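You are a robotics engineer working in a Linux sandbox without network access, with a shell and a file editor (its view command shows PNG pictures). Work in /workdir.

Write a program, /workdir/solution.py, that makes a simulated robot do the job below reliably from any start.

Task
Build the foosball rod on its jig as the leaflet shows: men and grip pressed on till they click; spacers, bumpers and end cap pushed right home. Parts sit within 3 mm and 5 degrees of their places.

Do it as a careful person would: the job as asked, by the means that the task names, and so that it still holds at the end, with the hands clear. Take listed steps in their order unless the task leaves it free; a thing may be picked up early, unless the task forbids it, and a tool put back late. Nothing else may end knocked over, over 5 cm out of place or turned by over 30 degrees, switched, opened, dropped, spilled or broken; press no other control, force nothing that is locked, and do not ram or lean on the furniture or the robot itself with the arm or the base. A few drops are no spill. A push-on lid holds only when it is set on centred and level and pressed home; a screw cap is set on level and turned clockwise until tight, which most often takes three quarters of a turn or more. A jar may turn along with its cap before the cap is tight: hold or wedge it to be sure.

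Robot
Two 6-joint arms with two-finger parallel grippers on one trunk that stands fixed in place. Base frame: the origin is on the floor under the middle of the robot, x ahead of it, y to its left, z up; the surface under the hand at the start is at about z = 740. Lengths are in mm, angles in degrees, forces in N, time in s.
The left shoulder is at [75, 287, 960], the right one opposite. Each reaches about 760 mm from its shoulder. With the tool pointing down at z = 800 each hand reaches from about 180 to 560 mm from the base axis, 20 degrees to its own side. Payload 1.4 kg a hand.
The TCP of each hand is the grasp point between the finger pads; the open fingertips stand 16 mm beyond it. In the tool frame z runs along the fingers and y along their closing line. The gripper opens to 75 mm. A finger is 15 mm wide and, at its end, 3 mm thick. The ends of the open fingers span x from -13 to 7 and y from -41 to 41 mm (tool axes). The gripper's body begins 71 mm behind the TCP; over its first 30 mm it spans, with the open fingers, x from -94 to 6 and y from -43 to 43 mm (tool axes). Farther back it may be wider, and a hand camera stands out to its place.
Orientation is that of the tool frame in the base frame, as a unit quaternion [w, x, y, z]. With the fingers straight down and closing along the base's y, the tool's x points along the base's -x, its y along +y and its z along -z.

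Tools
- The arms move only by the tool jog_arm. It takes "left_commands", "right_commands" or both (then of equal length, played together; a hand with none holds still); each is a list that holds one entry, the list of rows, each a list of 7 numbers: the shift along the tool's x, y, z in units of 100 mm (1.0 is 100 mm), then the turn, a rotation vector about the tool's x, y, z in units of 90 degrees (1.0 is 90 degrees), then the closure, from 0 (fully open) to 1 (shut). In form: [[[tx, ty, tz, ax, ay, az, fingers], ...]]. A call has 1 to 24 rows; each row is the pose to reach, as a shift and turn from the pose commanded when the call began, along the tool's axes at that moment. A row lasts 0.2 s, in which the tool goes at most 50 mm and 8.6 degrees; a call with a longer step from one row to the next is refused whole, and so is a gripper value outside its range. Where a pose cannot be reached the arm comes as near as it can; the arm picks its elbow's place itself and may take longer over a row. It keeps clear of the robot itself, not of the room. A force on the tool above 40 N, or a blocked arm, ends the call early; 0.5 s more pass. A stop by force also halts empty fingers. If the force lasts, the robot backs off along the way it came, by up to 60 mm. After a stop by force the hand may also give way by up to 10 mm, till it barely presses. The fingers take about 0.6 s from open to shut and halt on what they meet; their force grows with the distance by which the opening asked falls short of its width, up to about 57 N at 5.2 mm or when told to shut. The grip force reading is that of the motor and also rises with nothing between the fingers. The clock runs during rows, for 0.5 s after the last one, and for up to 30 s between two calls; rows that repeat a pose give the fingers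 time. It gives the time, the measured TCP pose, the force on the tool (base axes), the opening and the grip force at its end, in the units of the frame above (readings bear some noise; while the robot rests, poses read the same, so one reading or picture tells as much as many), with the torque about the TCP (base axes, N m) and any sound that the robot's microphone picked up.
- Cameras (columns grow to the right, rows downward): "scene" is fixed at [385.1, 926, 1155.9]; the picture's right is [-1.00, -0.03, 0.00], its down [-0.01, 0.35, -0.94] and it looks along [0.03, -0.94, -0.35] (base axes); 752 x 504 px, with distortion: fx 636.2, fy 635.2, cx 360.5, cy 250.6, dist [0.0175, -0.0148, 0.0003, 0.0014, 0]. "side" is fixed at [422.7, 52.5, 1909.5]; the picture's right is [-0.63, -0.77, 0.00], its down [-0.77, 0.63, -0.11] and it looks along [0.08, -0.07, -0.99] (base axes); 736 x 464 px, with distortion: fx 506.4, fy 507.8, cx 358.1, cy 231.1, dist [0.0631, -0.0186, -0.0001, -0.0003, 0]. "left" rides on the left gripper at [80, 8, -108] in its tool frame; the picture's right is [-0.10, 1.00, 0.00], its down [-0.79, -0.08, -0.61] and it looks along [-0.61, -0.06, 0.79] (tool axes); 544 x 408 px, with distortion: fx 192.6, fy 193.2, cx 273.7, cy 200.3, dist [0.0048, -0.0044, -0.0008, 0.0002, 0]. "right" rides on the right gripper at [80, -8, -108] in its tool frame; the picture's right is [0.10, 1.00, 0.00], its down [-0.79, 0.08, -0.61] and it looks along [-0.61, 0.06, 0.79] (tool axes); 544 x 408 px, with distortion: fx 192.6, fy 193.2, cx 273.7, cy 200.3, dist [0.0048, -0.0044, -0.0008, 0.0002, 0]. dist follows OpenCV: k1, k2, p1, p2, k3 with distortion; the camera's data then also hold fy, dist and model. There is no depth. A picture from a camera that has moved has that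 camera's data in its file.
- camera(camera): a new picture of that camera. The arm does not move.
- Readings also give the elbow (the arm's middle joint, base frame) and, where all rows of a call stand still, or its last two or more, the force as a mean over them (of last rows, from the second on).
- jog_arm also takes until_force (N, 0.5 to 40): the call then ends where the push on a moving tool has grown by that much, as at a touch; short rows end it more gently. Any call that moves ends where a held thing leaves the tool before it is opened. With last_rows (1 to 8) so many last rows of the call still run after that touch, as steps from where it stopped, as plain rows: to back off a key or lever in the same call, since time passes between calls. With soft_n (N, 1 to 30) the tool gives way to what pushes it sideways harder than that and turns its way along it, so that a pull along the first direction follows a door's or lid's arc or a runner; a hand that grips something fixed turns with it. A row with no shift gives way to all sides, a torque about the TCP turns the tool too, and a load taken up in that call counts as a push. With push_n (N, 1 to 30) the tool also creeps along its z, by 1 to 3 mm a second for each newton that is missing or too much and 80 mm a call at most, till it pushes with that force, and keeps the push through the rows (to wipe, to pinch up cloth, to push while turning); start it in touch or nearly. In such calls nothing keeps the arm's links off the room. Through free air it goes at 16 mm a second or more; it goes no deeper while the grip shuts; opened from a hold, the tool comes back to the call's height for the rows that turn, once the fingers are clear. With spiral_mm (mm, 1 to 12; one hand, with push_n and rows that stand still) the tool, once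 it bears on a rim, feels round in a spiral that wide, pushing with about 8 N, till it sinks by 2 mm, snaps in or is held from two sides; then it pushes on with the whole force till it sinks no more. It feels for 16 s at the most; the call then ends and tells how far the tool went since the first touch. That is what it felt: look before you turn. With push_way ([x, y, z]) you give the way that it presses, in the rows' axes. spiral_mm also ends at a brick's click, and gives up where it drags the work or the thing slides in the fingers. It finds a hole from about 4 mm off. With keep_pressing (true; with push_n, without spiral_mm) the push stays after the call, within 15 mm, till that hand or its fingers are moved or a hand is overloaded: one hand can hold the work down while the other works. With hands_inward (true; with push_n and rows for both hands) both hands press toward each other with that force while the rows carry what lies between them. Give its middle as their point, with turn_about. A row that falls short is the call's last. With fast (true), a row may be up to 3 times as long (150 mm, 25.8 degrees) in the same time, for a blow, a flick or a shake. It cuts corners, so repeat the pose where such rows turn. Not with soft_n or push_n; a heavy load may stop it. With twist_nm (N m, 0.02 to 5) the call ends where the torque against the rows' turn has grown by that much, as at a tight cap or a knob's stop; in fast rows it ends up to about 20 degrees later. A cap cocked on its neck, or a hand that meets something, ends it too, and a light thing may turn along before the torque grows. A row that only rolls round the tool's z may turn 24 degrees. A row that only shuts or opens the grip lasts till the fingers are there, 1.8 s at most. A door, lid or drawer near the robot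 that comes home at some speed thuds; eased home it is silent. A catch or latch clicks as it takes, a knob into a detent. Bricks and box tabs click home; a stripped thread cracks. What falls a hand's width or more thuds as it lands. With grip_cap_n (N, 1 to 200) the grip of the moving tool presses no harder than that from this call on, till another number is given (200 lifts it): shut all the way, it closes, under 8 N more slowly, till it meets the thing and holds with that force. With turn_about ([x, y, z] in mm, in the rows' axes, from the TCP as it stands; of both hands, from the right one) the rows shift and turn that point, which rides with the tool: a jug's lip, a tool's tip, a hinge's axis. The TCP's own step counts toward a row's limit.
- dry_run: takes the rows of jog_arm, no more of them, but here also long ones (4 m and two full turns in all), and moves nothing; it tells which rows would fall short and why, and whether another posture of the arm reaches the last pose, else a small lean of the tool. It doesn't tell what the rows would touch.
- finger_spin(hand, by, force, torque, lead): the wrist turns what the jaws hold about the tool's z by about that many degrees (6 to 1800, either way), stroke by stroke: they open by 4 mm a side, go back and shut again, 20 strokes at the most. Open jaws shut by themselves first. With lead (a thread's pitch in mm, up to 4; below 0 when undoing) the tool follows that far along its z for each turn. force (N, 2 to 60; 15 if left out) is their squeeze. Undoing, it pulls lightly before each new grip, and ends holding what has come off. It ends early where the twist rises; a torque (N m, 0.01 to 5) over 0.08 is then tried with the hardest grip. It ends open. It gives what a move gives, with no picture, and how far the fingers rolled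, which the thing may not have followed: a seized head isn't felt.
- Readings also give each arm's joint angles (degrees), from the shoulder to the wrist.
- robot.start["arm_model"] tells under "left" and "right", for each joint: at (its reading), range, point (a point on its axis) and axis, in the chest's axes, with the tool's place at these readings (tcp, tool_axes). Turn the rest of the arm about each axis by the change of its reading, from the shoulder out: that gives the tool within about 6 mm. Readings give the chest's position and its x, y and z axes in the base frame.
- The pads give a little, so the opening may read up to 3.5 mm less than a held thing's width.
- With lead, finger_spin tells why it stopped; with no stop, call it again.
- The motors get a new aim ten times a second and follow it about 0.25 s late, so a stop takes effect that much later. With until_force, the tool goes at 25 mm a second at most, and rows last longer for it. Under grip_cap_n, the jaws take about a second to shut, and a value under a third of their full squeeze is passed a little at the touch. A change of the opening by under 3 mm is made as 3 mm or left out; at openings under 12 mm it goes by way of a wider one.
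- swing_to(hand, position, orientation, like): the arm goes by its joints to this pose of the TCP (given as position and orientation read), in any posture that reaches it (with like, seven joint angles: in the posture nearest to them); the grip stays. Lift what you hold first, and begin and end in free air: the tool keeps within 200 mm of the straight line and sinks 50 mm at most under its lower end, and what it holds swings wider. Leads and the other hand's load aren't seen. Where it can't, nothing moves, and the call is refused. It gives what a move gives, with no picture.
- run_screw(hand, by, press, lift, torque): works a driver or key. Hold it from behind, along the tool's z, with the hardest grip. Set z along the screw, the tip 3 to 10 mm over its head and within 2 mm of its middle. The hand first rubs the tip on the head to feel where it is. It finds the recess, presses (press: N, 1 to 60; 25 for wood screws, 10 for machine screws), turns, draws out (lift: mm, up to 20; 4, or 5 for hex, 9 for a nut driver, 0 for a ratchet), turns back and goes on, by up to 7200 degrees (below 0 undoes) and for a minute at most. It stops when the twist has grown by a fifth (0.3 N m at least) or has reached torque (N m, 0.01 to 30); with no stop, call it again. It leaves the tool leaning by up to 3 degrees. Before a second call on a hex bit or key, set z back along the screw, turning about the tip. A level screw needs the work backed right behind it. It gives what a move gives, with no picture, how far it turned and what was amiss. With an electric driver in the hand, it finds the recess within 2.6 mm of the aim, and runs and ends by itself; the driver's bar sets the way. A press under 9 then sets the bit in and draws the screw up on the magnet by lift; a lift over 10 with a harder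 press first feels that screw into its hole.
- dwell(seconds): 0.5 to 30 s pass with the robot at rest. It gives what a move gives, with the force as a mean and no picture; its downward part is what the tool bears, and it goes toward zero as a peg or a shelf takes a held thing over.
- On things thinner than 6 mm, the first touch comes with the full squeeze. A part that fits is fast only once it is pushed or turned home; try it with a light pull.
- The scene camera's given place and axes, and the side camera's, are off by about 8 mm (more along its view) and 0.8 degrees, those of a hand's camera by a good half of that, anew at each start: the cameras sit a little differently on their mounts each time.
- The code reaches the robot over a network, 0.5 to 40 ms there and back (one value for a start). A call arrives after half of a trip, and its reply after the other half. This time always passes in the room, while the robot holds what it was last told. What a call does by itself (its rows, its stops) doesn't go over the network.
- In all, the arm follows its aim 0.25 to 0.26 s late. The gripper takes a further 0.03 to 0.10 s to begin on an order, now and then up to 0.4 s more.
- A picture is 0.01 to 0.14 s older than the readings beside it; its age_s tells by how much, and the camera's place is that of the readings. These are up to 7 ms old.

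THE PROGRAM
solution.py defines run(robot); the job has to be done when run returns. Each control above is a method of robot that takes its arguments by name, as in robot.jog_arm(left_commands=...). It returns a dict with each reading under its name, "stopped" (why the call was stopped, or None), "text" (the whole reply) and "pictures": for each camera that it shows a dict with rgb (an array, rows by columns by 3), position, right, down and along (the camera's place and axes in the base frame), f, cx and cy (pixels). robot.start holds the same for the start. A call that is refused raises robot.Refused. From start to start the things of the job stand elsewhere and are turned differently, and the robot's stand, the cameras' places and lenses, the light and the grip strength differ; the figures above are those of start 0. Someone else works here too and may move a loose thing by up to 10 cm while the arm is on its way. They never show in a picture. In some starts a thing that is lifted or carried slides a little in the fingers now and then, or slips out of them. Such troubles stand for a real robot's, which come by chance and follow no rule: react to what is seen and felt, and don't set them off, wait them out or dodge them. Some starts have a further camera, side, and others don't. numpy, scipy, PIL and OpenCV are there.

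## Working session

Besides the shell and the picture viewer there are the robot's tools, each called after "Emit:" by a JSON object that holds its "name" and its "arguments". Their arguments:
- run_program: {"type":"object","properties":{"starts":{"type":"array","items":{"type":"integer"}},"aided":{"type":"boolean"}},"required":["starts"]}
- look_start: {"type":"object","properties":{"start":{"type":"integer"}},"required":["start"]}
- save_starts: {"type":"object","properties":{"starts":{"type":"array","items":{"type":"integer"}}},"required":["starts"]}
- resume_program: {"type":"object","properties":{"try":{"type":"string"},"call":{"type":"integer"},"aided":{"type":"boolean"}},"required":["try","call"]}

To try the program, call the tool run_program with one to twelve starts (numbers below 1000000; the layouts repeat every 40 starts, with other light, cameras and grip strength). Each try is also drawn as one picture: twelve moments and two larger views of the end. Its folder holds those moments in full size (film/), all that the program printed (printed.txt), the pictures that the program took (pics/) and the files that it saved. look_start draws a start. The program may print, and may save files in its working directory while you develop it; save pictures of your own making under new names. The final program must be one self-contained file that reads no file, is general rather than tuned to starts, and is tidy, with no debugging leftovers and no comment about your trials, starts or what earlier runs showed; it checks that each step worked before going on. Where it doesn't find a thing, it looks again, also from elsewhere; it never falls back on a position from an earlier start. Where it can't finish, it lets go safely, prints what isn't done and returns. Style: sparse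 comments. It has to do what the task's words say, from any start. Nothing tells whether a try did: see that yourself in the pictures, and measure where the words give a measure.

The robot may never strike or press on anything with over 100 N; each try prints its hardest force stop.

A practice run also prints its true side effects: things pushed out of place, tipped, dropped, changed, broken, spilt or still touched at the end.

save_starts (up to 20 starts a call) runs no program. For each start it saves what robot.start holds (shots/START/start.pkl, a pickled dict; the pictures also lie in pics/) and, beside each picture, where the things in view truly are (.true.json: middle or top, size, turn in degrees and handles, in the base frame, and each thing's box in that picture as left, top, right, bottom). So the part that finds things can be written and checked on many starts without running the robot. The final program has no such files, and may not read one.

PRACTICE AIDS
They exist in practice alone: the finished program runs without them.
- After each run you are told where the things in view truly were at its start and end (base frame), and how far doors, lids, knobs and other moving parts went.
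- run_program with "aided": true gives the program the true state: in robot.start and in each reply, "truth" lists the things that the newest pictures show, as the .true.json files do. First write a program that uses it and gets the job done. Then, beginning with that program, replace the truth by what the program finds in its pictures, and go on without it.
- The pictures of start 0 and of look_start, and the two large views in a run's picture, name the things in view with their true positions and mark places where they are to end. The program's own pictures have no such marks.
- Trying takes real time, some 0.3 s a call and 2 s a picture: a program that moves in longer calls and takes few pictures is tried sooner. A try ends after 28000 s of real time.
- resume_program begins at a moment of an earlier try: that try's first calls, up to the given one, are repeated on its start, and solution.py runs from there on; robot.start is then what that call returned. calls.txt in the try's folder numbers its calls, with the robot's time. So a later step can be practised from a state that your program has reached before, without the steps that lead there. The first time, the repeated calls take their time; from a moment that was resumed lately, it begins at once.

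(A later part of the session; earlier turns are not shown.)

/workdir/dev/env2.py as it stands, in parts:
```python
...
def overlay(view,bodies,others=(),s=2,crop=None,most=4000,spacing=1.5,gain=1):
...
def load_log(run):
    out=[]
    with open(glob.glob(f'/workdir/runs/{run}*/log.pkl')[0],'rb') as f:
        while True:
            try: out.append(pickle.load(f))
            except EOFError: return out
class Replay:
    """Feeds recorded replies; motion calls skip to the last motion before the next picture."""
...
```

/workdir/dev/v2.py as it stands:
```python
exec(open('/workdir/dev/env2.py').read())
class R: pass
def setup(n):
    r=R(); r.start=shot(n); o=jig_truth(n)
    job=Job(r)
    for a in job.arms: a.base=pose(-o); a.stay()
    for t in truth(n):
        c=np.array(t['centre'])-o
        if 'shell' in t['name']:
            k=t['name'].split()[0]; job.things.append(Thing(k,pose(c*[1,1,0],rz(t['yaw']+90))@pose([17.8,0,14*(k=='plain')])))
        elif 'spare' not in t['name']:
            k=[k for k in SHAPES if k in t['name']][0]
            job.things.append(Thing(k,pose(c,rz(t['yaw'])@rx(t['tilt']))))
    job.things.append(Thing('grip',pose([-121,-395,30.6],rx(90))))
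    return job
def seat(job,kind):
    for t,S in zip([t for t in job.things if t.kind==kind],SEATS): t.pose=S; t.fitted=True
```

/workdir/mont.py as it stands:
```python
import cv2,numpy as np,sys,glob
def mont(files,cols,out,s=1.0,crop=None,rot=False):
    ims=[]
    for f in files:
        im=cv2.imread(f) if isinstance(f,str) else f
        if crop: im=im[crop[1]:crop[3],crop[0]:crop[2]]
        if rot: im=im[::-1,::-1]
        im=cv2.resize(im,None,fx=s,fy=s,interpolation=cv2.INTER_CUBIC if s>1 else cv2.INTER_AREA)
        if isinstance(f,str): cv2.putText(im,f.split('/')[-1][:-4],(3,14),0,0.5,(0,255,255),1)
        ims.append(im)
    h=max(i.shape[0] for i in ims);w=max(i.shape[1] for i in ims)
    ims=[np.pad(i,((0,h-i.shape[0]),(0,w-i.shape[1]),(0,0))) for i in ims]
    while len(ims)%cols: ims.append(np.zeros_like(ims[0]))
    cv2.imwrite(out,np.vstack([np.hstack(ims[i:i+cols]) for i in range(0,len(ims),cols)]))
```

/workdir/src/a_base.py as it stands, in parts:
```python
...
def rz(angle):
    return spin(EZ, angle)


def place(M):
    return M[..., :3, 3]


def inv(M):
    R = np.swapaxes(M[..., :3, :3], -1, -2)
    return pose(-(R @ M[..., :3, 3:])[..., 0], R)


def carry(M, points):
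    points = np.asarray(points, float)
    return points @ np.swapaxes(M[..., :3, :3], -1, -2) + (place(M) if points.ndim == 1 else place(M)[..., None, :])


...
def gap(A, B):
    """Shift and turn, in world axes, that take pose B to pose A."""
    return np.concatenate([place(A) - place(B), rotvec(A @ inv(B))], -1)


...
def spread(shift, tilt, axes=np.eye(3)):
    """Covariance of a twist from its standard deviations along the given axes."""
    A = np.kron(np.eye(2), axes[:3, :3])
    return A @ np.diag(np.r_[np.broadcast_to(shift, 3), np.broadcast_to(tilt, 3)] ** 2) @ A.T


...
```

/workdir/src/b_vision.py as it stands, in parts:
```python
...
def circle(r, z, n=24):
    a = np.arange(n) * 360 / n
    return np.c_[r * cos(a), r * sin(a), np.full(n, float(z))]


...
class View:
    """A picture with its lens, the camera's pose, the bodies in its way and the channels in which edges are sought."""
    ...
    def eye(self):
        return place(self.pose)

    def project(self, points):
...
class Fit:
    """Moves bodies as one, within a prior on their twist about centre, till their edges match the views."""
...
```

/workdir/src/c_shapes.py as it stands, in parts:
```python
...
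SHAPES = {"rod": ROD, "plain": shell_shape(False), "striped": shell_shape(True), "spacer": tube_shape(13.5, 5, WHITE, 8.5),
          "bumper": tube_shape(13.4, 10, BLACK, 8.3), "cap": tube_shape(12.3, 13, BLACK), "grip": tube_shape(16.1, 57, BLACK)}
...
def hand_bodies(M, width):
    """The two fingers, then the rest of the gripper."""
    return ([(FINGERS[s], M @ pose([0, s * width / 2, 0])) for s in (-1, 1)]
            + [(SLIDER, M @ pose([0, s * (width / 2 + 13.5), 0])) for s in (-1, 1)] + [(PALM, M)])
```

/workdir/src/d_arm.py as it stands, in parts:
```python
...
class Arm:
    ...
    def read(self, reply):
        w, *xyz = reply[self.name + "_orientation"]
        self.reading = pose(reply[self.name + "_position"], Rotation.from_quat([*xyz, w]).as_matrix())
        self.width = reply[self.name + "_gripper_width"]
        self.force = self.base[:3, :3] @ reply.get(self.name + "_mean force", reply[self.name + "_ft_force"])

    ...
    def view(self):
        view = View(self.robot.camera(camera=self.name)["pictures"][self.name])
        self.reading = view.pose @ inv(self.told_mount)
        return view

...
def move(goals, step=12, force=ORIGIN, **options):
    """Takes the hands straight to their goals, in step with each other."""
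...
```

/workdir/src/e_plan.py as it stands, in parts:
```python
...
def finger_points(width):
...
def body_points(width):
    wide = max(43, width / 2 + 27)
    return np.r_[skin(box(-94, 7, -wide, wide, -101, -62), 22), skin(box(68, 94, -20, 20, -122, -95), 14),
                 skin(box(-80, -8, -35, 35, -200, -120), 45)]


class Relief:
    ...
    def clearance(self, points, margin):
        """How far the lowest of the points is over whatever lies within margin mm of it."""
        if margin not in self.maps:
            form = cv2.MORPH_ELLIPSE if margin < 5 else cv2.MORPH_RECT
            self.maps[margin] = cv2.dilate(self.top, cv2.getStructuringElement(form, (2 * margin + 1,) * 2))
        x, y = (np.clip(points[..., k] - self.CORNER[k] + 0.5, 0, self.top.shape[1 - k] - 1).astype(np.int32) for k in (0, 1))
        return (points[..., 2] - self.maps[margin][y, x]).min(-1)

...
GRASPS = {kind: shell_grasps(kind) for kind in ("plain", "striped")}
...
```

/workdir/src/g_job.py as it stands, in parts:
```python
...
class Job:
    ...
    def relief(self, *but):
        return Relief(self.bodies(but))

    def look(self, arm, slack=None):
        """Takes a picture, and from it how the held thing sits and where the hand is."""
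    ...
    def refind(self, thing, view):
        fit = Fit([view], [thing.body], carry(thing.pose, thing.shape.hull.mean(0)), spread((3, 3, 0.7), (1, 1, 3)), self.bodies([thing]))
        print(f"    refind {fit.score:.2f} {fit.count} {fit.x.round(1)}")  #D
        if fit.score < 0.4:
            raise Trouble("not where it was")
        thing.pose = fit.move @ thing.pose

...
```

```bash
cd /workdir; grep -n "" runs/009_start3/printed.txt | grep -v "look \|in hand\|refind" | cut -c1-200 | tail -110
```

```text
49:    settle 1 [[0.4, -0.3, -1.2, -0.1, 0.1, -0.0]]
52:    over [-0.6  0.9  1.4 -0.1 -0.5  0.2]
53:    settle 4 [[0.8, 0.1, 2.8, 0.0, -0.4, 0.2]]
56:    over [-1.4 -0.1 -3.2 -0.2  0.7 -0.3]
57:    settle 2 [[-0.1, 0.0, -0.1, 0.0, 0.2, -0.1]]
60:    over [-0.1  0.4  0.1 -0.1 -0.5  0.3]
61:    down [-2.3  0.5  1.7  0.3  0.4 -0.1] [ 1.9 -0.3  1.5]
64:    seen [-2.1  0.2  3.   0.3  0.9 -0.1]
67:    left at [-2.1  0.   2.5  0.1  4.8  0.2]
68:== checkpoint 43 t=55.3 cpu=11
69:plain at [-125.   33.] 0 right grasp 6 -> 0
70:    travel [-2.4 -0.5  0.2  0.   0.2  0.4]
75:    settle 1 [[0.3, 0.4, -0.1, 0.3, -0.1, 0.1]]
76:    settle 0 [[-0.6, -0.1, -1.1, 0.2, -0.0, 0.1]]
77:    gripped 29.0 55.0 [ 1.   0.4  1.  -0.1 -0.2 -0. ]
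80:    travel [-0.2  0.5  1.7 -0.  -0.  -0.1]
83:    settle 2 [[0.2, 0.5, 0.6, 0.0, -0.1, -0.2]]
86:    over [-0.2  0.9 -0.2 -0.   0.4  0.5]
87:    settle 4 [[-0.5, -1.0, -0.4, 0.0, -0.0, -0.0]]
90:    over [ 1.2 -0.8 -0.5  0.  -0.4 -0.3]
91:    settle 4 [[-1.3, 0.6, -1.6, 0.2, 0.1, 0.0]]
94:    over [ 2.2 -0.7  1.8 -0.2 -0.2  0. ]
95:    down [-0.9 -0.2  1.2  0.1 -0.  -0.1] [1.8 0.3 2.2]
98:    seen [ 0.  -0.3  2.3 -0.   0.2  0. ]
101:    left at [-1.7  0.3  0.7 -0.   1.1  0.5]
102:== checkpoint 75 t=88.9 cpu=13
103:plain at [-22. 525.] 26 left grasp 7 -> 3
104:    travel [-0.8 -0.6  2.9 -0.3  0.1 -0.1]
109:    settle 1 [[-0.6, 0.4, 0.2, -0.0, -0.2, 0.2]]
110:    settle 1 [[-1.1, -0.6, -0.5, -0.1, 0.2, -0.0]]
111:    gripped 29.2 54.6 [ 1.2  0.6  0.6  0.1 -0.5  0. ]
114:    travel [ 0.2 -0.2  2.4 -0.2 -0.2  0. ]
117:    settle 2 [[-0.1, 0.3, -0.1, 0.0, 0.1, -0.1]]
120:    over [-0.7 -1.8 -0.   0.1 -0.4  0.1]
121:    settle 4 [[0.4, -0.8, 2.7, -0.0, -0.4, 0.1]]
124:    over [-0.5  1.6 -3.2 -0.2  0.3  0. ]
125:    settle 1 [[0.2, -0.1, 1.2, 0.1, -0.1, 0.2]]
128:    over [-0.3  1.5 -2.5 -0.1  0.2  0.1]
129:    down [-1.2 -0.6 -0.2  0.1  0.3 -0.2] [1.5 0.1 1.2]
132:    seen [-1.2 -0.8  2.8 -0.2  0.3 -0.1]
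135:    left at [-1.2  0.4  0.8 -0.1  0.5 -0.1]
136:== checkpoint 104 t=117.6 cpu=16
137:plain at [-180.  182.] -147 left grasp 25 -> None
138:    travel [ 0.1 -0.  -2.5  0.2  0.2 -0.3]
143:    settle 1 [[0.6, -1.0, 0.6, -0.0, -0.2, -0.1]]
144:    settle 0 [[-0.5, -0.4, -0.7, -0.0, -0.2, -0.1]]
145:    gripped 29.2 55.3 [ 0.4  0.3  0.7 -0.1  0.3  0.1]
148:    stage at [-150.  120.   14.] 45.00000000000001 0.7675981293006326
149:    travel [ 0.9 -0.9  2.8  0.  -0.6  0.2]
154:== checkpoint 121 t=141.3 cpu=17
155:plain at [-149.  121.] 45 right grasp 7 -> 1
156:    travel [ 0.2  0.9  2.5  0.1  0.1 -0.1]
161:    settle 1 [[-0.2, -1.0, -1.7, -0.4, 0.5, 0.1]]
162:    settle 1 [[0.6, -0.2, 1.2, 0.1, 0.0, 0.1]]
163:    gripped 29.2 54.9 [ 0.1  0.1 -0.6 -0.1  0.1 -0.3]
166:    travel [ 1.  -1.   2.6  0.   0.2  0.3]
169:    settle 2 [[-0.1, -0.3, -0.4, 0.1, 0.1, 0.2]]
172:    over [ 1.8 -1.1  0.3 -0.  -0.1 -0.5]
173:    settle 4 [[0.6, -0.3, 1.0, 0.1, -0.2, 0.1]]
176:    over [-0.3 -0.2 -1.2 -0.   0.2 -0.1]
177:    down [-1.3  0.4 -0.3 -0.2  0.4  0.2] [ 0.2 -1.1  2.7]
180:    seen [ 0.1  0.2  0.5 -0.3  0.6  0.2]
183:    left at [ 0.7  0.2 -0.  -0.3  0.3 -0. ]
184:== checkpoint 150 t=174.5 cpu=20
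185:plain at [-45. 349.] -141 left grasp 27 -> None
186:    travel [ 1.7 -0.   4.7 -0.1 -0.1 -0.1]
191:    settle 2 [[-0.6, -1.1, -0.1, 0.0, 0.3, 0.0]]
192:    settle 0 [[-0.2, -0.7, -0.2, -0.2, -0.2, -0.1]]
193:    gripped 29.4 55.0 [0.5 1.1 0.3 0.1 0.  0.1]
196:    stage at [-150.  160.   14.] 75.0 1.0607364115037858
197:    travel [ 1.5  2.1  1.4  0.4 -0.3  0.1]
202:== checkpoint 169 t=203.5 cpu=21
203:plain at [-149.  161.] 75 right grasp 8 -> 2
204:    travel [ 1.2 -1.9  1.5  0.  -0.1 -0.1]
209:    settle 1 [[0.0, 0.1, -2.6, -0.2, 0.3, 0.2]]
210:    settle 2 [[0.8, 0.2, 1.0, 0.1, -0.4, -0.1]]
211:    gripped 29.2 54.9 [ 1.   0.3 -0.3  0.4  0.  -0. ]
214:    travel [-0.8  0.6  3.2 -0.3 -0.1  0.4]
217:    settle 2 [[-0.2, 0.3, -0.2, 0.0, -0.0, 0.1]]
220:    over [ 0.4 -1.5  0.4  0.3 -0.1 -0.2]
221:    settle 2 [[-0.3, -0.3, -0.1, 0.0, -0.1, 0.2]]
224:    over [ 1.2 -1.6  0.2  1.1  0.2 -0.4]
225:    settle 1 [[-0.1, -0.3, -0.7, 0.1, 0.1, -0.0]]
228:    over [ 0.6 -0.8  0.2 -0.5  0.3 -0.2]
229:    down [ 1.9  1.9  7.1 -0.  -0.9 -0.1] [-0.   0.6  4.4]
232:    seen [ 3.3  1.4  8.5 -0.1 -1.  -0.1]
235:    left at [ 5.2  1.   6.2  0.2 -5.1  2.4]
236:== checkpoint 198 t=238.2 cpu=24
237:rod grasp left [np.float64(330.0), np.float64(40.0), np.float64(0.0), np.float64(1.0), np.float64(1.51446149635965)]
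238:rod grasp right [np.float64(180.0), np.float64(45.0), np.float64(-15.0), np.float64(1.0), np.float64(1.5165090152159546)]
239:    travel [ 1.7  1.8  4.1  0.2 -0.3  0.1]
240:    travel [ 0.1  0.4  4.2 -0.  -0.4  0. ]
243:    rod 0.41 355 [ 0.5  0.  -0.9  0.1 -4.6  0.1] at [84.5  0.  29.1  0.1 -4.6  0.1] sd [0.4  0.29 0.48 0.1  1.77 0.08]
246:    rod 0.32 392 [-0.6  0.3  0.1  0.1 -2.4  0.1] at [84.   0.3 29.2  0.2 -7.   0.1] sd [0.48 0.24 0.39 0.1  1.72 0.11]
247:    settle 3 [[0.5, -0.3, 1.1, 0.1, -0.4, -0.1], [-0.5, -3.9, -8.8, 0.7, 0.1, -0.2]]
248:    gripped [(15.5, array([0.82, 0.38, 0.43])), (15.5, array([-15.17,   1.24,  11.86]))]
249:    lifted [(array([ 1.8,  0.3, -2.3,  0.5, -0.1, -0. ]), array([ 1.61,  0.49, -2.5 ])), (array([  2.4,   0.1, -23.6,   2.1,   0.1,  -0.3]), array([ 0.41,  0.38, -3.1 ]))]
252:    rod 0.17 332 [ 0.8 -1.8  0.6 -0.3  1.6  0.2] at [ 2.9 -4.5 62.6  1.9  1.9  0.2] sd [0.61 0.2  0.66 0.14 1.82 0.13]
253:    settle 3 [[5.1, 1.2, 3.5, 0.3, -1.4, 0.2], [3.0, 0.7, 6.8, -0.2, -1.1, 0.2]]
256:    rod 0.18 283 [ 0.9 -0.1  0.6 -0.2  0.7  0.2] at [-2.6 -1.3 52.2  0.1  1.9  0.4] sd [0.69 0.21 0.67 0.14 1.95 0.15]
257:    settle 3 [[1.3, -0.4, 1.8, -0.3, -0.3, 0.2], [3.6, 1.1, 4.1, -0.2, -0.7, 0.3]]
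260:    rod 0.36 360 [ 1.2  0.1  2.3 -0.3 -0.5  0.3] at [-2.2  0.3 55.7 -0.1  0.1  0.1] sd [0.41 0.2  0.34 0.09 1.51 0.1 ]
261:    settle 3 [[-0.5, 1.1, 0.8, -0.0, 0.2, 0.0], [0.5, -0.5, -0.8, 0.2, -0.2, -0.1]]
264:    rod 0.36 357 [-0.2  0.1  0.2  0.  -0.2  0. ] at [-0.3  0.  57.5 -0.3 -0.2 -0. ] sd [0.4  0.2  0.33 0.09 1.43 0.1 ]
265:== checkpoint 231 t=275.0 cpu=28
266:    down [(array([-1.3,  1.6, -0.9,  0.1,  0.3,  0.1]), array([-2.31, -1.29,  4.3 ])), (array([-1.9,  0. , -1.1, -0.1,  0.6,  0.1]), array([2.69, 1.02, 1.5 ]))]
269:    rod 0.40 304 [ 0.3 -0.2 -0.3  0.  -0.5  0.1] at [-0.7  0.1 47.3  0.1 -0.3  0.1] sd [0.49 0.22 0.39 0.1  1.58 0.11]
272:    rod 0.37 361 [ 0.1 -0.2  0.   0.  -0.   0. ] at [-0.6 -0.1 47.4  0.1 -0.3  0.1] sd [0.58 0.34 0.46 0.11 2.24 0.12]
273:== checkpoint 240 t=282.9 cpu=29
274:== end 240 t=282.9 cpu=29
```

View /workdir/runs/009_start3/film.png

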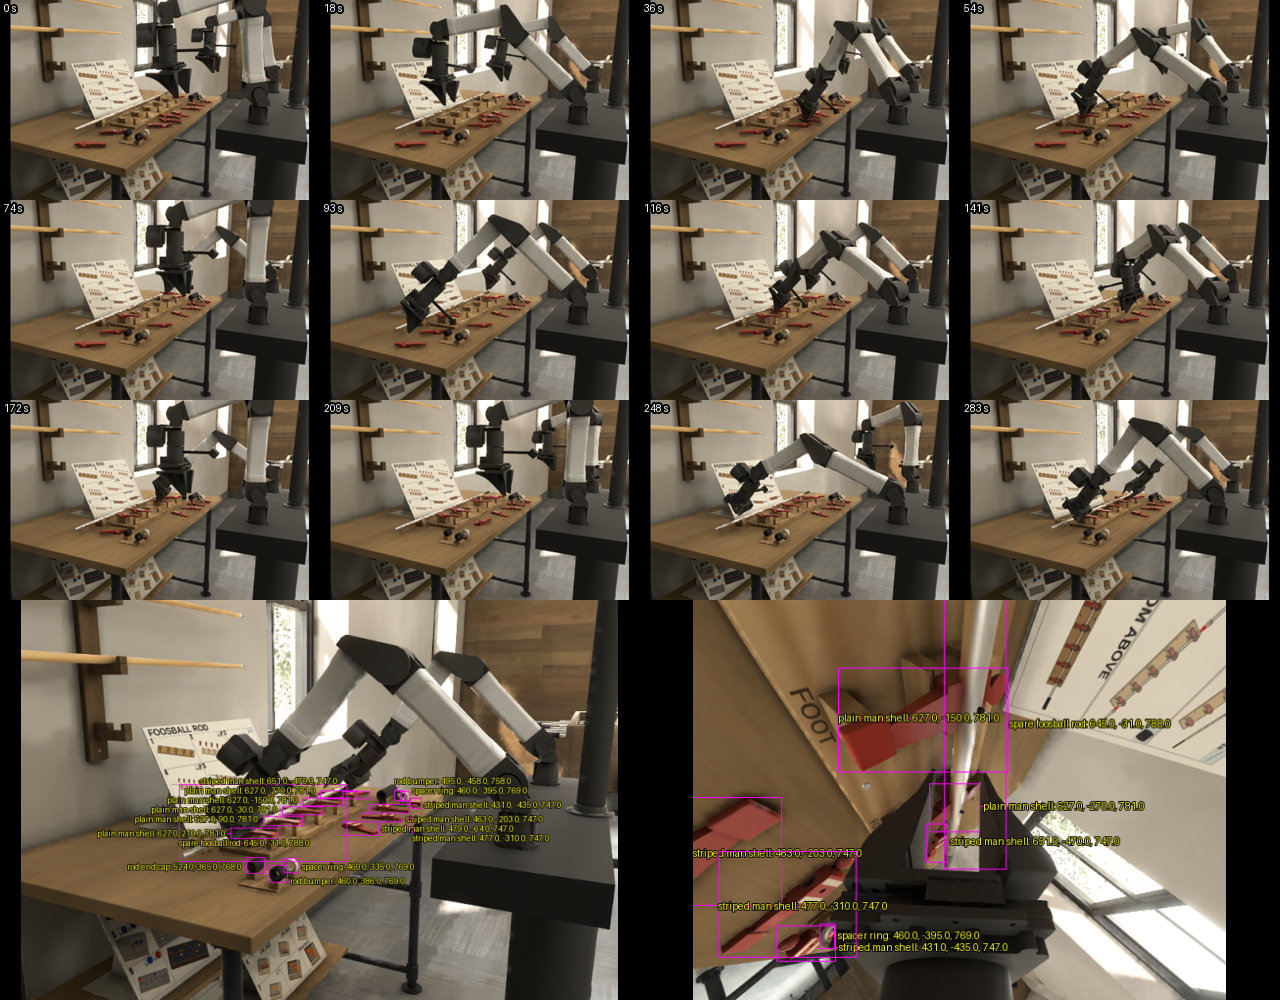

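```bash
cd /workdir; cat > dev/v4.py <<'E'
exec(open('/workdir/dev/v2.py').read())
ims=[]
for n in (3,9,17,22,29,33):
    job=setup(n); st=job.robot.start
    v=View(st['pictures']['scene']); 
    im=cv2.resize(np.ascontiguousarray(np.clip(v.rgb[...,::-1]*1.8,0,255).astype(np.uint8)),None,fx=2,fy=2,interpolation=cv2.INTER_CUBIC)
    uvs=[]
    for a in job.arms:
        uv=v.project(carry(a.reading,np.r_[body_points(75),finger_points(75)]))*2; uvs.append(uv)
        for u,w in uv: cv2.circle(im,(int(u),int(w)),1,(0,255,0) if a.s>0 else (0,255,255),-1)
    print(n,v.eye,[place(a.reading) for a in job.arms])
    c=np.vstack(uvs).mean(0).astype(int); c=np.clip(c,260,[im.shape[1]-260,im.shape[0]-260])
    ims.append(im[c[1]-260:c[1]+200,c[0]-260:c[0]+260])
mont(ims,3,'/workdir/v/a.png',.95)
E
python3 dev/v4.py
```

```text
3 [ -33.  1238.2 1126.9] [array([268.7, 449.8, 968.1]), array([ 335.7, -206.9,  970.4])]
9 [ 124.7 -954.1 1180. ] [array([ 281. ,  434. , 1006.9]), array([ 343.6, -195. ,  970.4])]
17 [ 165.7 1317.7 1198.9] [array([318.7, 102.3, 970.7]), array([ 260.4, -466.3,  968.8])]
22 [  29.6 1022.3 1141.8] [array([337.9, 203.1, 970.1]), array([266.2, -59.6, 993.3])]
29 [-197.  1200.5 1304.1] [array([293.2, 263.4, 970.5]), array([264. , -69.2, 970.4])]
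33 [ 365.9  903.  1144. ] [array([ 286.4,  424.4, 1005.3]), array([ 229.3, -495.1, 1018.1])]
```

View /workdir/v/a.png

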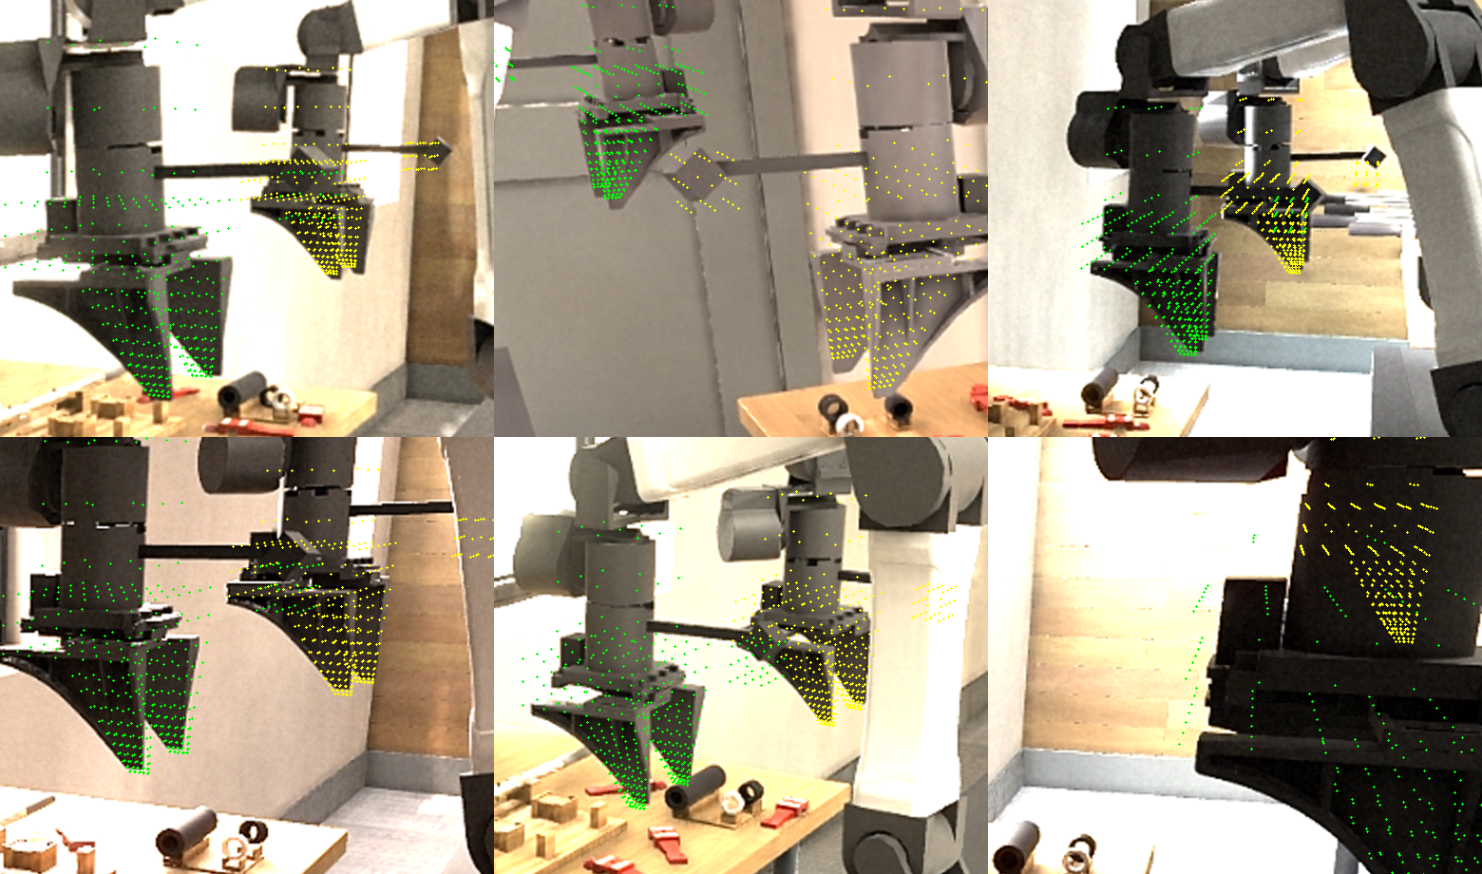

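```bash
cd /workdir; cat >> dev/env2.py <<'E'
import pickle as _pk
class _U(_pk.Unpickler):
    def persistent_load(self, k): return None if k == 'robot' else globals()[k[1:]] if k[0] == 'C' else SHAPES[k]
    def find_class(self,m,n): return globals()[n] if n in ('Job','Arm','Thing','View','Relief') else super().find_class(m,n)
def restore(run,n): return _U(open(glob.glob(f'/workdir/runs/{run}*/cp{n}.pkl')[0],'rb')).load()
E
cat > dev/v5.py <<'E'
exec(open('/workdir/dev/v2.py').read())
job=restore('009_start3',198); log=load_log('009_start3'); a=job.arms[1]
rel=job.relief(job.rod)
for n in range(203,212):
    if log[n][0]=='camera': continue
    a.read(log[n][2]); T=a.tool
    hull=np.array([(x,s*(a.width/2+t),z) for z in np.linspace(16,-58,30) for x in [np.interp(-z,(-16,58),(-6,-94))] for s in (-1,1) for t in (0,np.interp(-z,(-16,58),(2,22)))])
    print(n,place(T).round(),a.force.round(),a.width,[round(float(rel.clearance(carry(T,p),0)),1) for p in (finger_points(a.width),body_points(a.width),hull)], carry(T,hull)[(carry(T,hull)[:,2]-np.array([-rel.clearance(p[None]*[1,1,0],0) for p in carry(T,hull)])).argmin()].round())
E
python3 dev/v5.py; ls runs/009_start3/pics | sed -n 60,90p | tr '\n' ' '
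```

```text
204 [  68. -173.   50.] [-0.  0.  0.] 34.0 [24.9, 17.9, 8.0] [  10. -226.   56.]
207 [  80. -174.   42.] [-5.  0.  3.] 34.2 [12.9, 7.4, 2.5] [  14. -235.   50.]
208 [  82. -174.   43.] [-8.  2.  7.] 34.0 [13.3, 10.8, 0.4] [  23. -230.   48.]
209 [  82. -174.   42.] [-11.   3.  10.] 34.0 [12.3, 9.9, 2.1] [  16. -235.   50.]
210 [  83. -174.   41.] [-12.   3.  11.] 34.0 [12.0, 9.4, -1.0] [  23. -230.   46.]
211 [  80. -175.   34.] [-15.   1.  12.] 15.5 [11.8, 2.1, -3.2] [  29. -229.   44.]
094_left.png 101_left.json 101_left.png 104_left.json 104_left.png 108_left.json 108_left.png 114_left.json 114_left.png 116_left.json 116_left.png 118_left.json 118_left.png 123_left.json 123_left.png 125_left.json 125_left.png 128_left.json 128_left.png 133_left.json 133_left.png 137_left.json 137_left.png 143_left.json 143_left.png 148_right.json 148_right.png 150_right.json 150_right.png 156_right.json 156_right.png 
```

```bash
cd /workdir; cat > dev/v6.py <<'E'
exec(open('/workdir/dev/v2.py').read())
log=load_log('009_start3')
for n in range(186,199):
    r=log[n][2]
    if log[n][0]!='camera': print(n,r['right_position'],r['right_ft_force'],r['right_joint angles'],[l for l in r['text'].split('\n') if not l.startswith(('left','right','chest','time'))])
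ims=[log[n][2]['pictures']['right']['rgb'][...,::-1].copy() for n in range(190,199) if log[n][0]=='camera']
mont(ims,3,'/workdir/v/a.png',.95)
print(log[193][2]['text'])
E
python3 dev/v6.py
```

```text
186 [636.1, -32.2, 793.4] [-1.8, -0.7, -0.2] [30.1, 62.9, 0.0, 65.4, 2.1, 114.1, 15.6] []
188 [635.6, -31.8, 793.3] [-1.1, 0.0, 0.8] [30.2, 63.1, 0.0, 64.8, 2.8, 114.1, 15.4] []
189 [636.5, -31.0, 793.3] [-1.2, 0.4, 0.0] [30.2, 63.4, 0.0, 64.3, 3.1, 114.2, 15.4] []
191 [636.0, -29.5, 794.0] [-1.4, -0.7, -0.6] [30.6, 63.6, 0.0, 63.9, 3.2, 114.9, 14.4] []
193 [637.9, -27.1, 793.4] [0.0, 0.6, 4.4] [30.7, 63.7, 0.0, 64.6, 1.0, 115.1, 14.1] []
195 [639.2, -27.2, 795.6] [2.7, 1.6, 0.6] [30.7, 63.6, 0.0, 64.7, 0.7, 115.1, 14.0] []
196 [638.4, -26.8, 794.6] [-0.6, -0.5, -0.9] [30.8, 63.7, 0.0, 64.6, 1.0, 115.2, 14.1] []
197 [628.5, -26.6, 836.7] [1.8, 0.1, -0.7] [31.3, 57.1, 0.0, 67.2, 5.0, 115.5, 14.4] []
time: 234.7
left_position: [278.5, 387.6, 961.3]
left_orientation: [0.029, -0.027, 0.999, 0.012]
left_ft_force: [0.3, -0.6, -0.6]
left_torque: [-0.01, -0.07, 0.01]
left_gripper_width: 41.4
left_gripper_force: 0.1
left_joint angles: [-18.8, -2.0, 0.0, 110.4, 68.0, 90.3, -15.6]
left_elbow: [70.0, 303.0, 1224.0]
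right_position: [637.9, -27.1, 793.4]
right_orientation: [0.461, -0.035, 0.887, -0.022]
right_ft_force: [0.0, 0.6, 4.4]
right_torque: [0.02, 0.24, -0.03]
right_gripper_width: 29.2
right_gripper_force: 55.2
right_joint angles: [30.7, 63.7, 0.0, 64.6, 1.0, 115.1, 14.1]
right_elbow: [281.0, -169.0, 1077.0]
right joints allow a turn about the tool's z of: [100.0, -130.0]
chest position: [-0.1, -0.0, 960.2]
chest axes: [[1.0, 0.0, 0.0001], [0.0, 1.0, 0.0], [-0.0001, 0.0, 1.0]]
```

View /workdir/v/a.png

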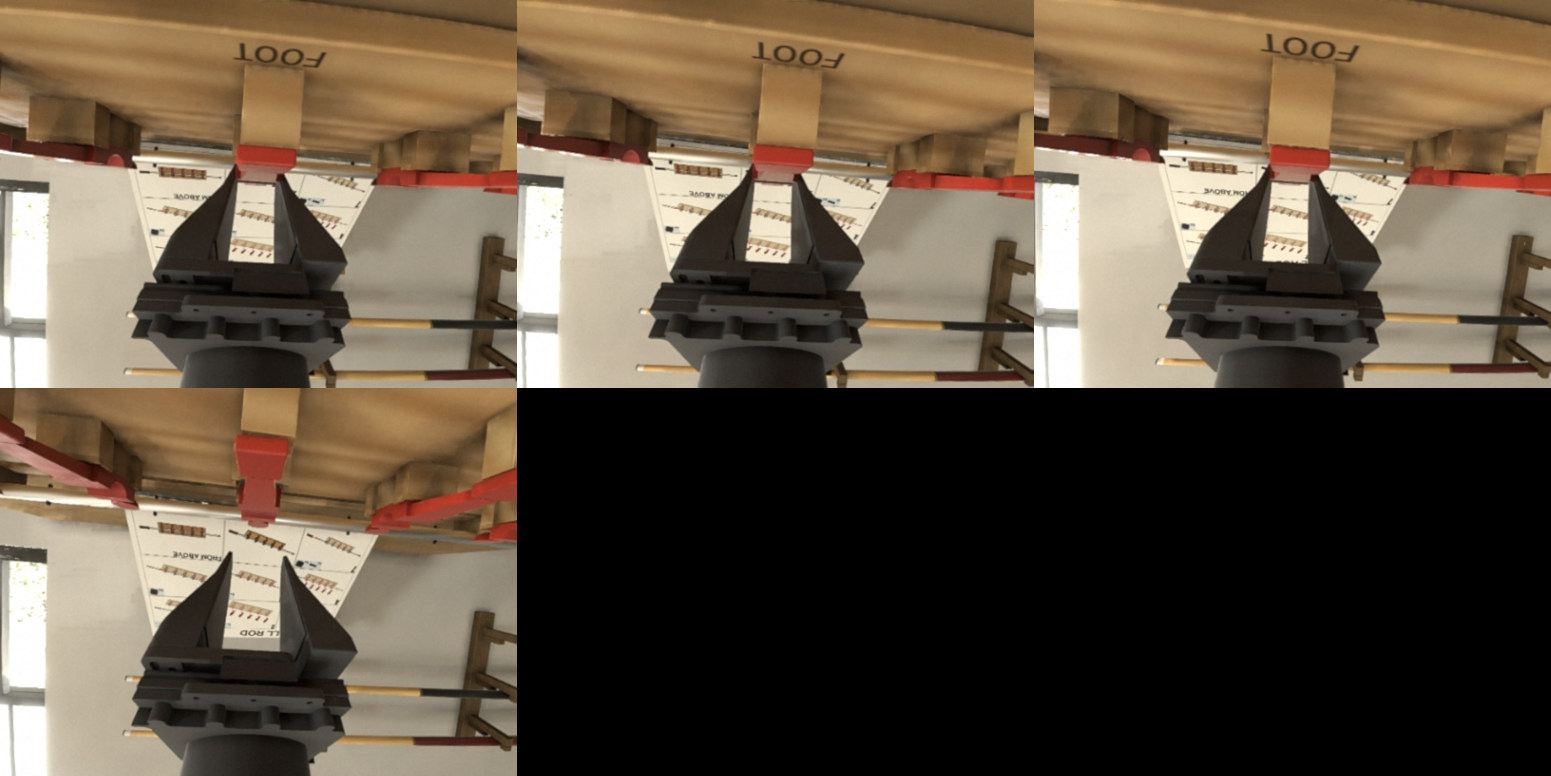

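```bash
cd /workdir; sed -n 196,236p runs/009_start3/printed.txt | cut -c1-150
cat > dev/v6.py <<'E'
exec(open('/workdir/dev/v2.py').read())
log=load_log('009_start3')
ims=[cv2.resize(log[n][2]['pictures']['right']['rgb'][40:260,150:380,::-1],None,fx=2,fy=2,interpolation=cv2.INTER_CUBIC) for n in (172,174,180,182,190,194) if log[n][0]=='camera']
print([n for n in range(169,199) if log[n][0]=='camera'])
ims=[cv2.resize(log[n][2]['pictures']['right']['rgb'][40:260,150:380,::-1],None,fx=2,fy=2,interpolation=cv2.INTER_CUBIC) for n in [n for n in range(170,199) if log[n][0]=='camera'][:6]]
mont(ims,3,'/workdir/v/a.png',1)
E
python3 dev/v6.py
```

```text
    stage at [-150.  160.   14.] 75.0 1.0607364115037858
    travel [ 1.5  2.1  1.4  0.4 -0.3  0.1]
    [pic 164]    in hand 0.79 185 [-1.4 -0.   1.9 -0.1 -0.4  0.1]
    look left 0.57 900 [-0.1 -1.7  0.6 -0.1  0.1 -0.2] sd [0.12 0.23 0.27]
    [pic 169]    look left 0.57 900 [ 1.   1.8  0.5 -0.   0.   0.2] sd [0.14 0.2  0.3 ]
    refind 0.74 211 [-0.   0.2  0.2  0.1  0.2  0.1]
== checkpoint 169 t=203.5 cpu=21
plain at [-149.  161.] 75 right grasp 8 -> 2
    travel [ 1.2 -1.9  1.5  0.  -0.1 -0.1]
    [pic 172]    look right 0.48 900 [ 0.4  1.9 -0.5  0.1 -0.   0.1] sd [0.27 0.32 0.28]
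    refind 0.60 225 [-0.8 -1.8  1.6 -0.   0.3 -0.1]
    [pic 174]    look right 0.46 900 [-0.1  0.6 -0.   0.3 -0.   0. ] sd [0.28 0.25 0.21]
    refind 0.59 208 [-0.2  0.6 -0.2  0.1  0.5  0.2]
    settle 1 [[0.0, 0.1, -2.6, -0.2, 0.3, 0.2]]
    settle 2 [[0.8, 0.2, 1.0, 0.1, -0.4, -0.1]]
    gripped 29.2 54.9 [ 1.   0.3 -0.3  0.4  0.  -0. ]
    [pic 181]    in hand 0.42 239 [-2.3 -0.4 -0.8  1.1  3.1 -1.6]
    look right 0.51 900 [ 0.2 -0.4  0.4  0.1 -0.  -0.1] sd [0.25 0.23 0.19]
    travel [-0.8  0.6  3.2 -0.3 -0.1  0.4]
    [pic 183]    in hand 0.33 240 [ 0.2 -0.  -0.6 -0.5  0.4  0.5]
    look right 0.44 900 [ 1.1 -1.8  0.1 -0.1 -0.  -0.1] sd [0.11 0.09 0.07]
    settle 2 [[-0.2, 0.3, -0.2, 0.0, -0.0, 0.1]]
    [pic 187]    in hand 0.33 240 [ 0.1 -0.1 -0.5 -0.1 -0.1  0.4]
    look right 0.44 900 [ 0.   0.3  0.1 -0.1 -0.1  0. ] sd [0.07 0.09 0.06]
    over [ 0.4 -1.5  0.4  0.3 -0.1 -0.2]
    settle 2 [[-0.3, -0.3, -0.1, 0.0, -0.1, 0.2]]
    [pic 190]    in hand 0.33 240 [ 0.2 -0.1 -0.4 -0.5  0.   1. ]
    look right 0.44 900 [-0.6  1.2  0.  -0.  -0.   0.1] sd [0.08 0.09 0.06]
    over [ 1.2 -1.6  0.2  1.1  0.2 -0.4]
    settle 1 [[-0.1, -0.3, -0.7, 0.1, 0.1, -0.0]]
    [pic 192]    in hand 0.31 247 [ 0.7 -0.1 -0.2  0.3  0.4 -0.2]
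    look right 0.43 900 [-0.5  0.7 -0.2 -0.  -0.   0.1] sd [0.08 0.09 0.07]
    over [ 0.6 -0.8  0.2 -0.5  0.3 -0.2]
    down [ 1.9  1.9  7.1 -0.  -0.9 -0.1] [-0.   0.6  4.4]
    [pic 194]    in hand 0.26 67 [-0.7 -0.1  0.8  0.2  0.1 -0.2]
    look right 0.42 900 [-0.9  0.4 -1.5 -0.   0.1  0.1] sd [0.08 0.08 0.06]
    seen [ 3.3  1.4  8.5 -0.1 -1.  -0.1]
    [pic 198]    look right 0.43 900 [ 1.  -0.1  1.8  0.1 -0.  -0.1] sd [0.14 0.12 0.08]
    refind 0.46 248 [ 2.   0.4 -1.1  0.2 -4.1  2.5]
    left at [ 5.2  1.   6.2  0.2 -5.1  2.4]
== checkpoint 198 t=238.2 cpu=24
[169, 172, 174, 181, 183, 187, 190, 192, 194, 198]
```

View /workdir/v/a.png

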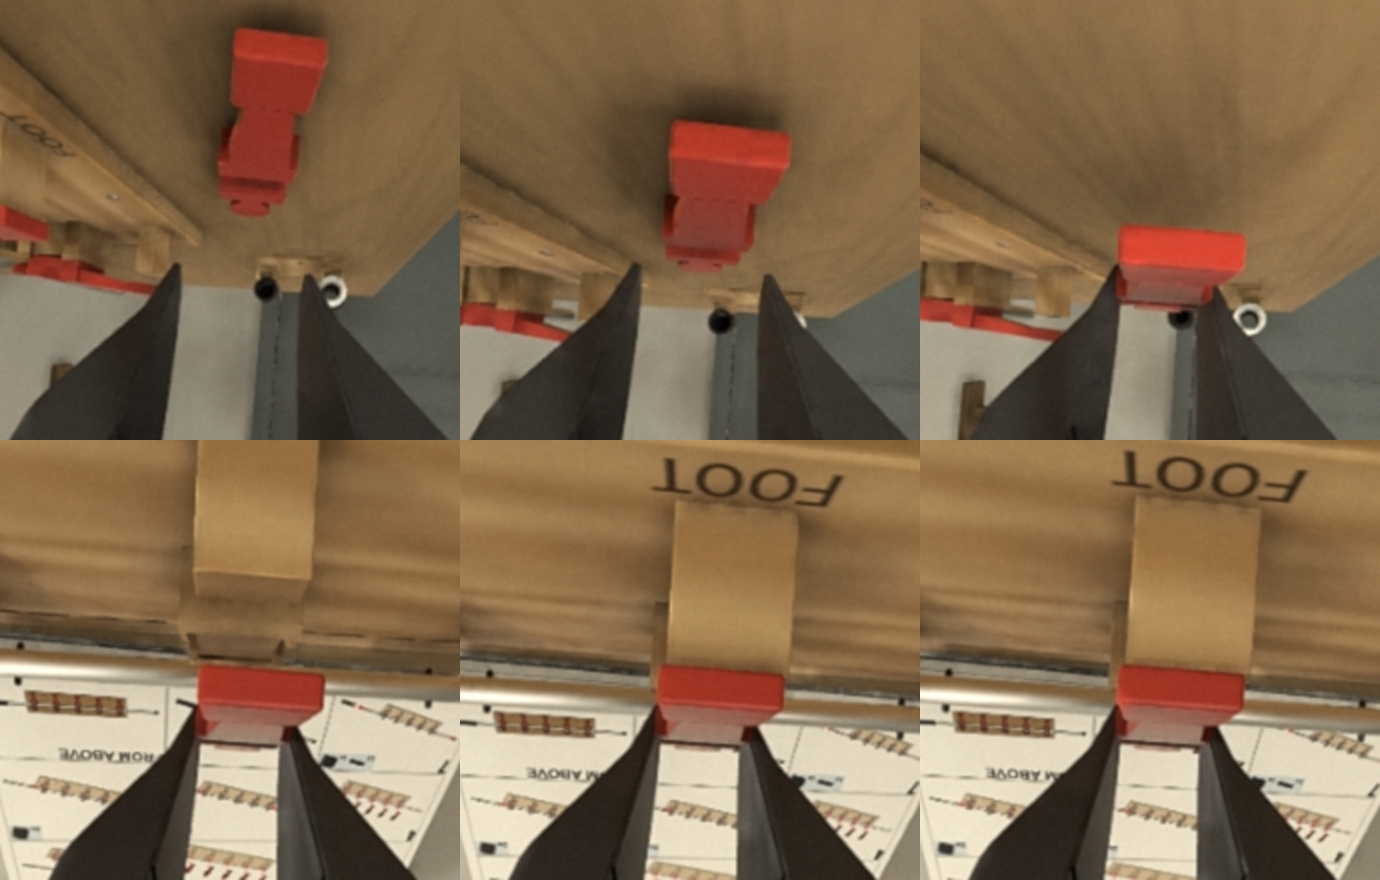

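```bash
cd /workdir; cat > dev/v6.py <<'E'
exec(open('/workdir/dev/v2.py').read())
log=load_log('009_start3'); job=restore('009_start3',169); rb=Replay(log,169)
a=job.arms[1]; a.robot=rb
thing=[t for t in job.things if t.kind=='plain' and not t.fitted][0]
ims=[]
crop=(190,40,350,230)
for n in (171,173):
    a.read(log[n][2]); rb.n=n; v=job.look(a); job.refind(thing,v); ims.append(overlay(v,[thing.body],s=3,crop=crop)); print(gap(thing.pose,rz(75)))
a.read(log[179][2]); print(a.width); ih=inv(a.tool)@thing.pose; print(gap(ih,inv(GRASPS['plain'].tools[8])))
rb.n=180; v=a.view(); v.pose,v.hand=a.mount,hand_bodies(np.eye(4),a.width)
ims.append(overlay(v,[(thing.shape,ih)],s=3,crop=crop))
for sl in (spread((2,2,2),(2,4,2)),spread((1,1,1),(1,2,1)),spread((5,2,5),(2,8,2))):
    fit=Fit([v],[(thing.shape,ih)],np.array([0,0,9.]),sl); print(fit.score,fit.count,fit.x)
    ims.append(overlay(v,[(thing.shape,fit.move@ih)],s=3,crop=crop))
mont(ims,3,'/workdir/v/a.png',1)
E
python3 dev/v6.py
```

```text
    look right 0.48 900 [ 0.4  1.9 -0.5  0.1 -0.   0.1] sd [0.27 0.32 0.28]
    refind 0.60 225 [-0.8 -1.8  1.6 -0.   0.3 -0.1]
[-149.61  159.08   14.83    0.05    0.18    0.18]
    look right 0.46 900 [-0.1  0.6 -0.   0.3 -0.   0. ] sd [0.28 0.25 0.21]
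    refind 0.59 208 [-0.2  0.6 -0.2  0.1  0.5  0.2]
[-149.78  159.65   14.61    0.12    0.63    0.33]
29.2
[ 0.2   0.86 -0.52  0.06  0.38 -0.09]
0.4241687512457376 239 [-2.26 -0.42 -0.81  1.07  3.1  -1.6 ]
0.5447681806230961 225 [-0.1  -0.71 -0.93  0.   -0.6  -0.02]
0.42395622108991693 240 [-2.49  0.47 -0.64  0.65  3.02 -2.18]
```

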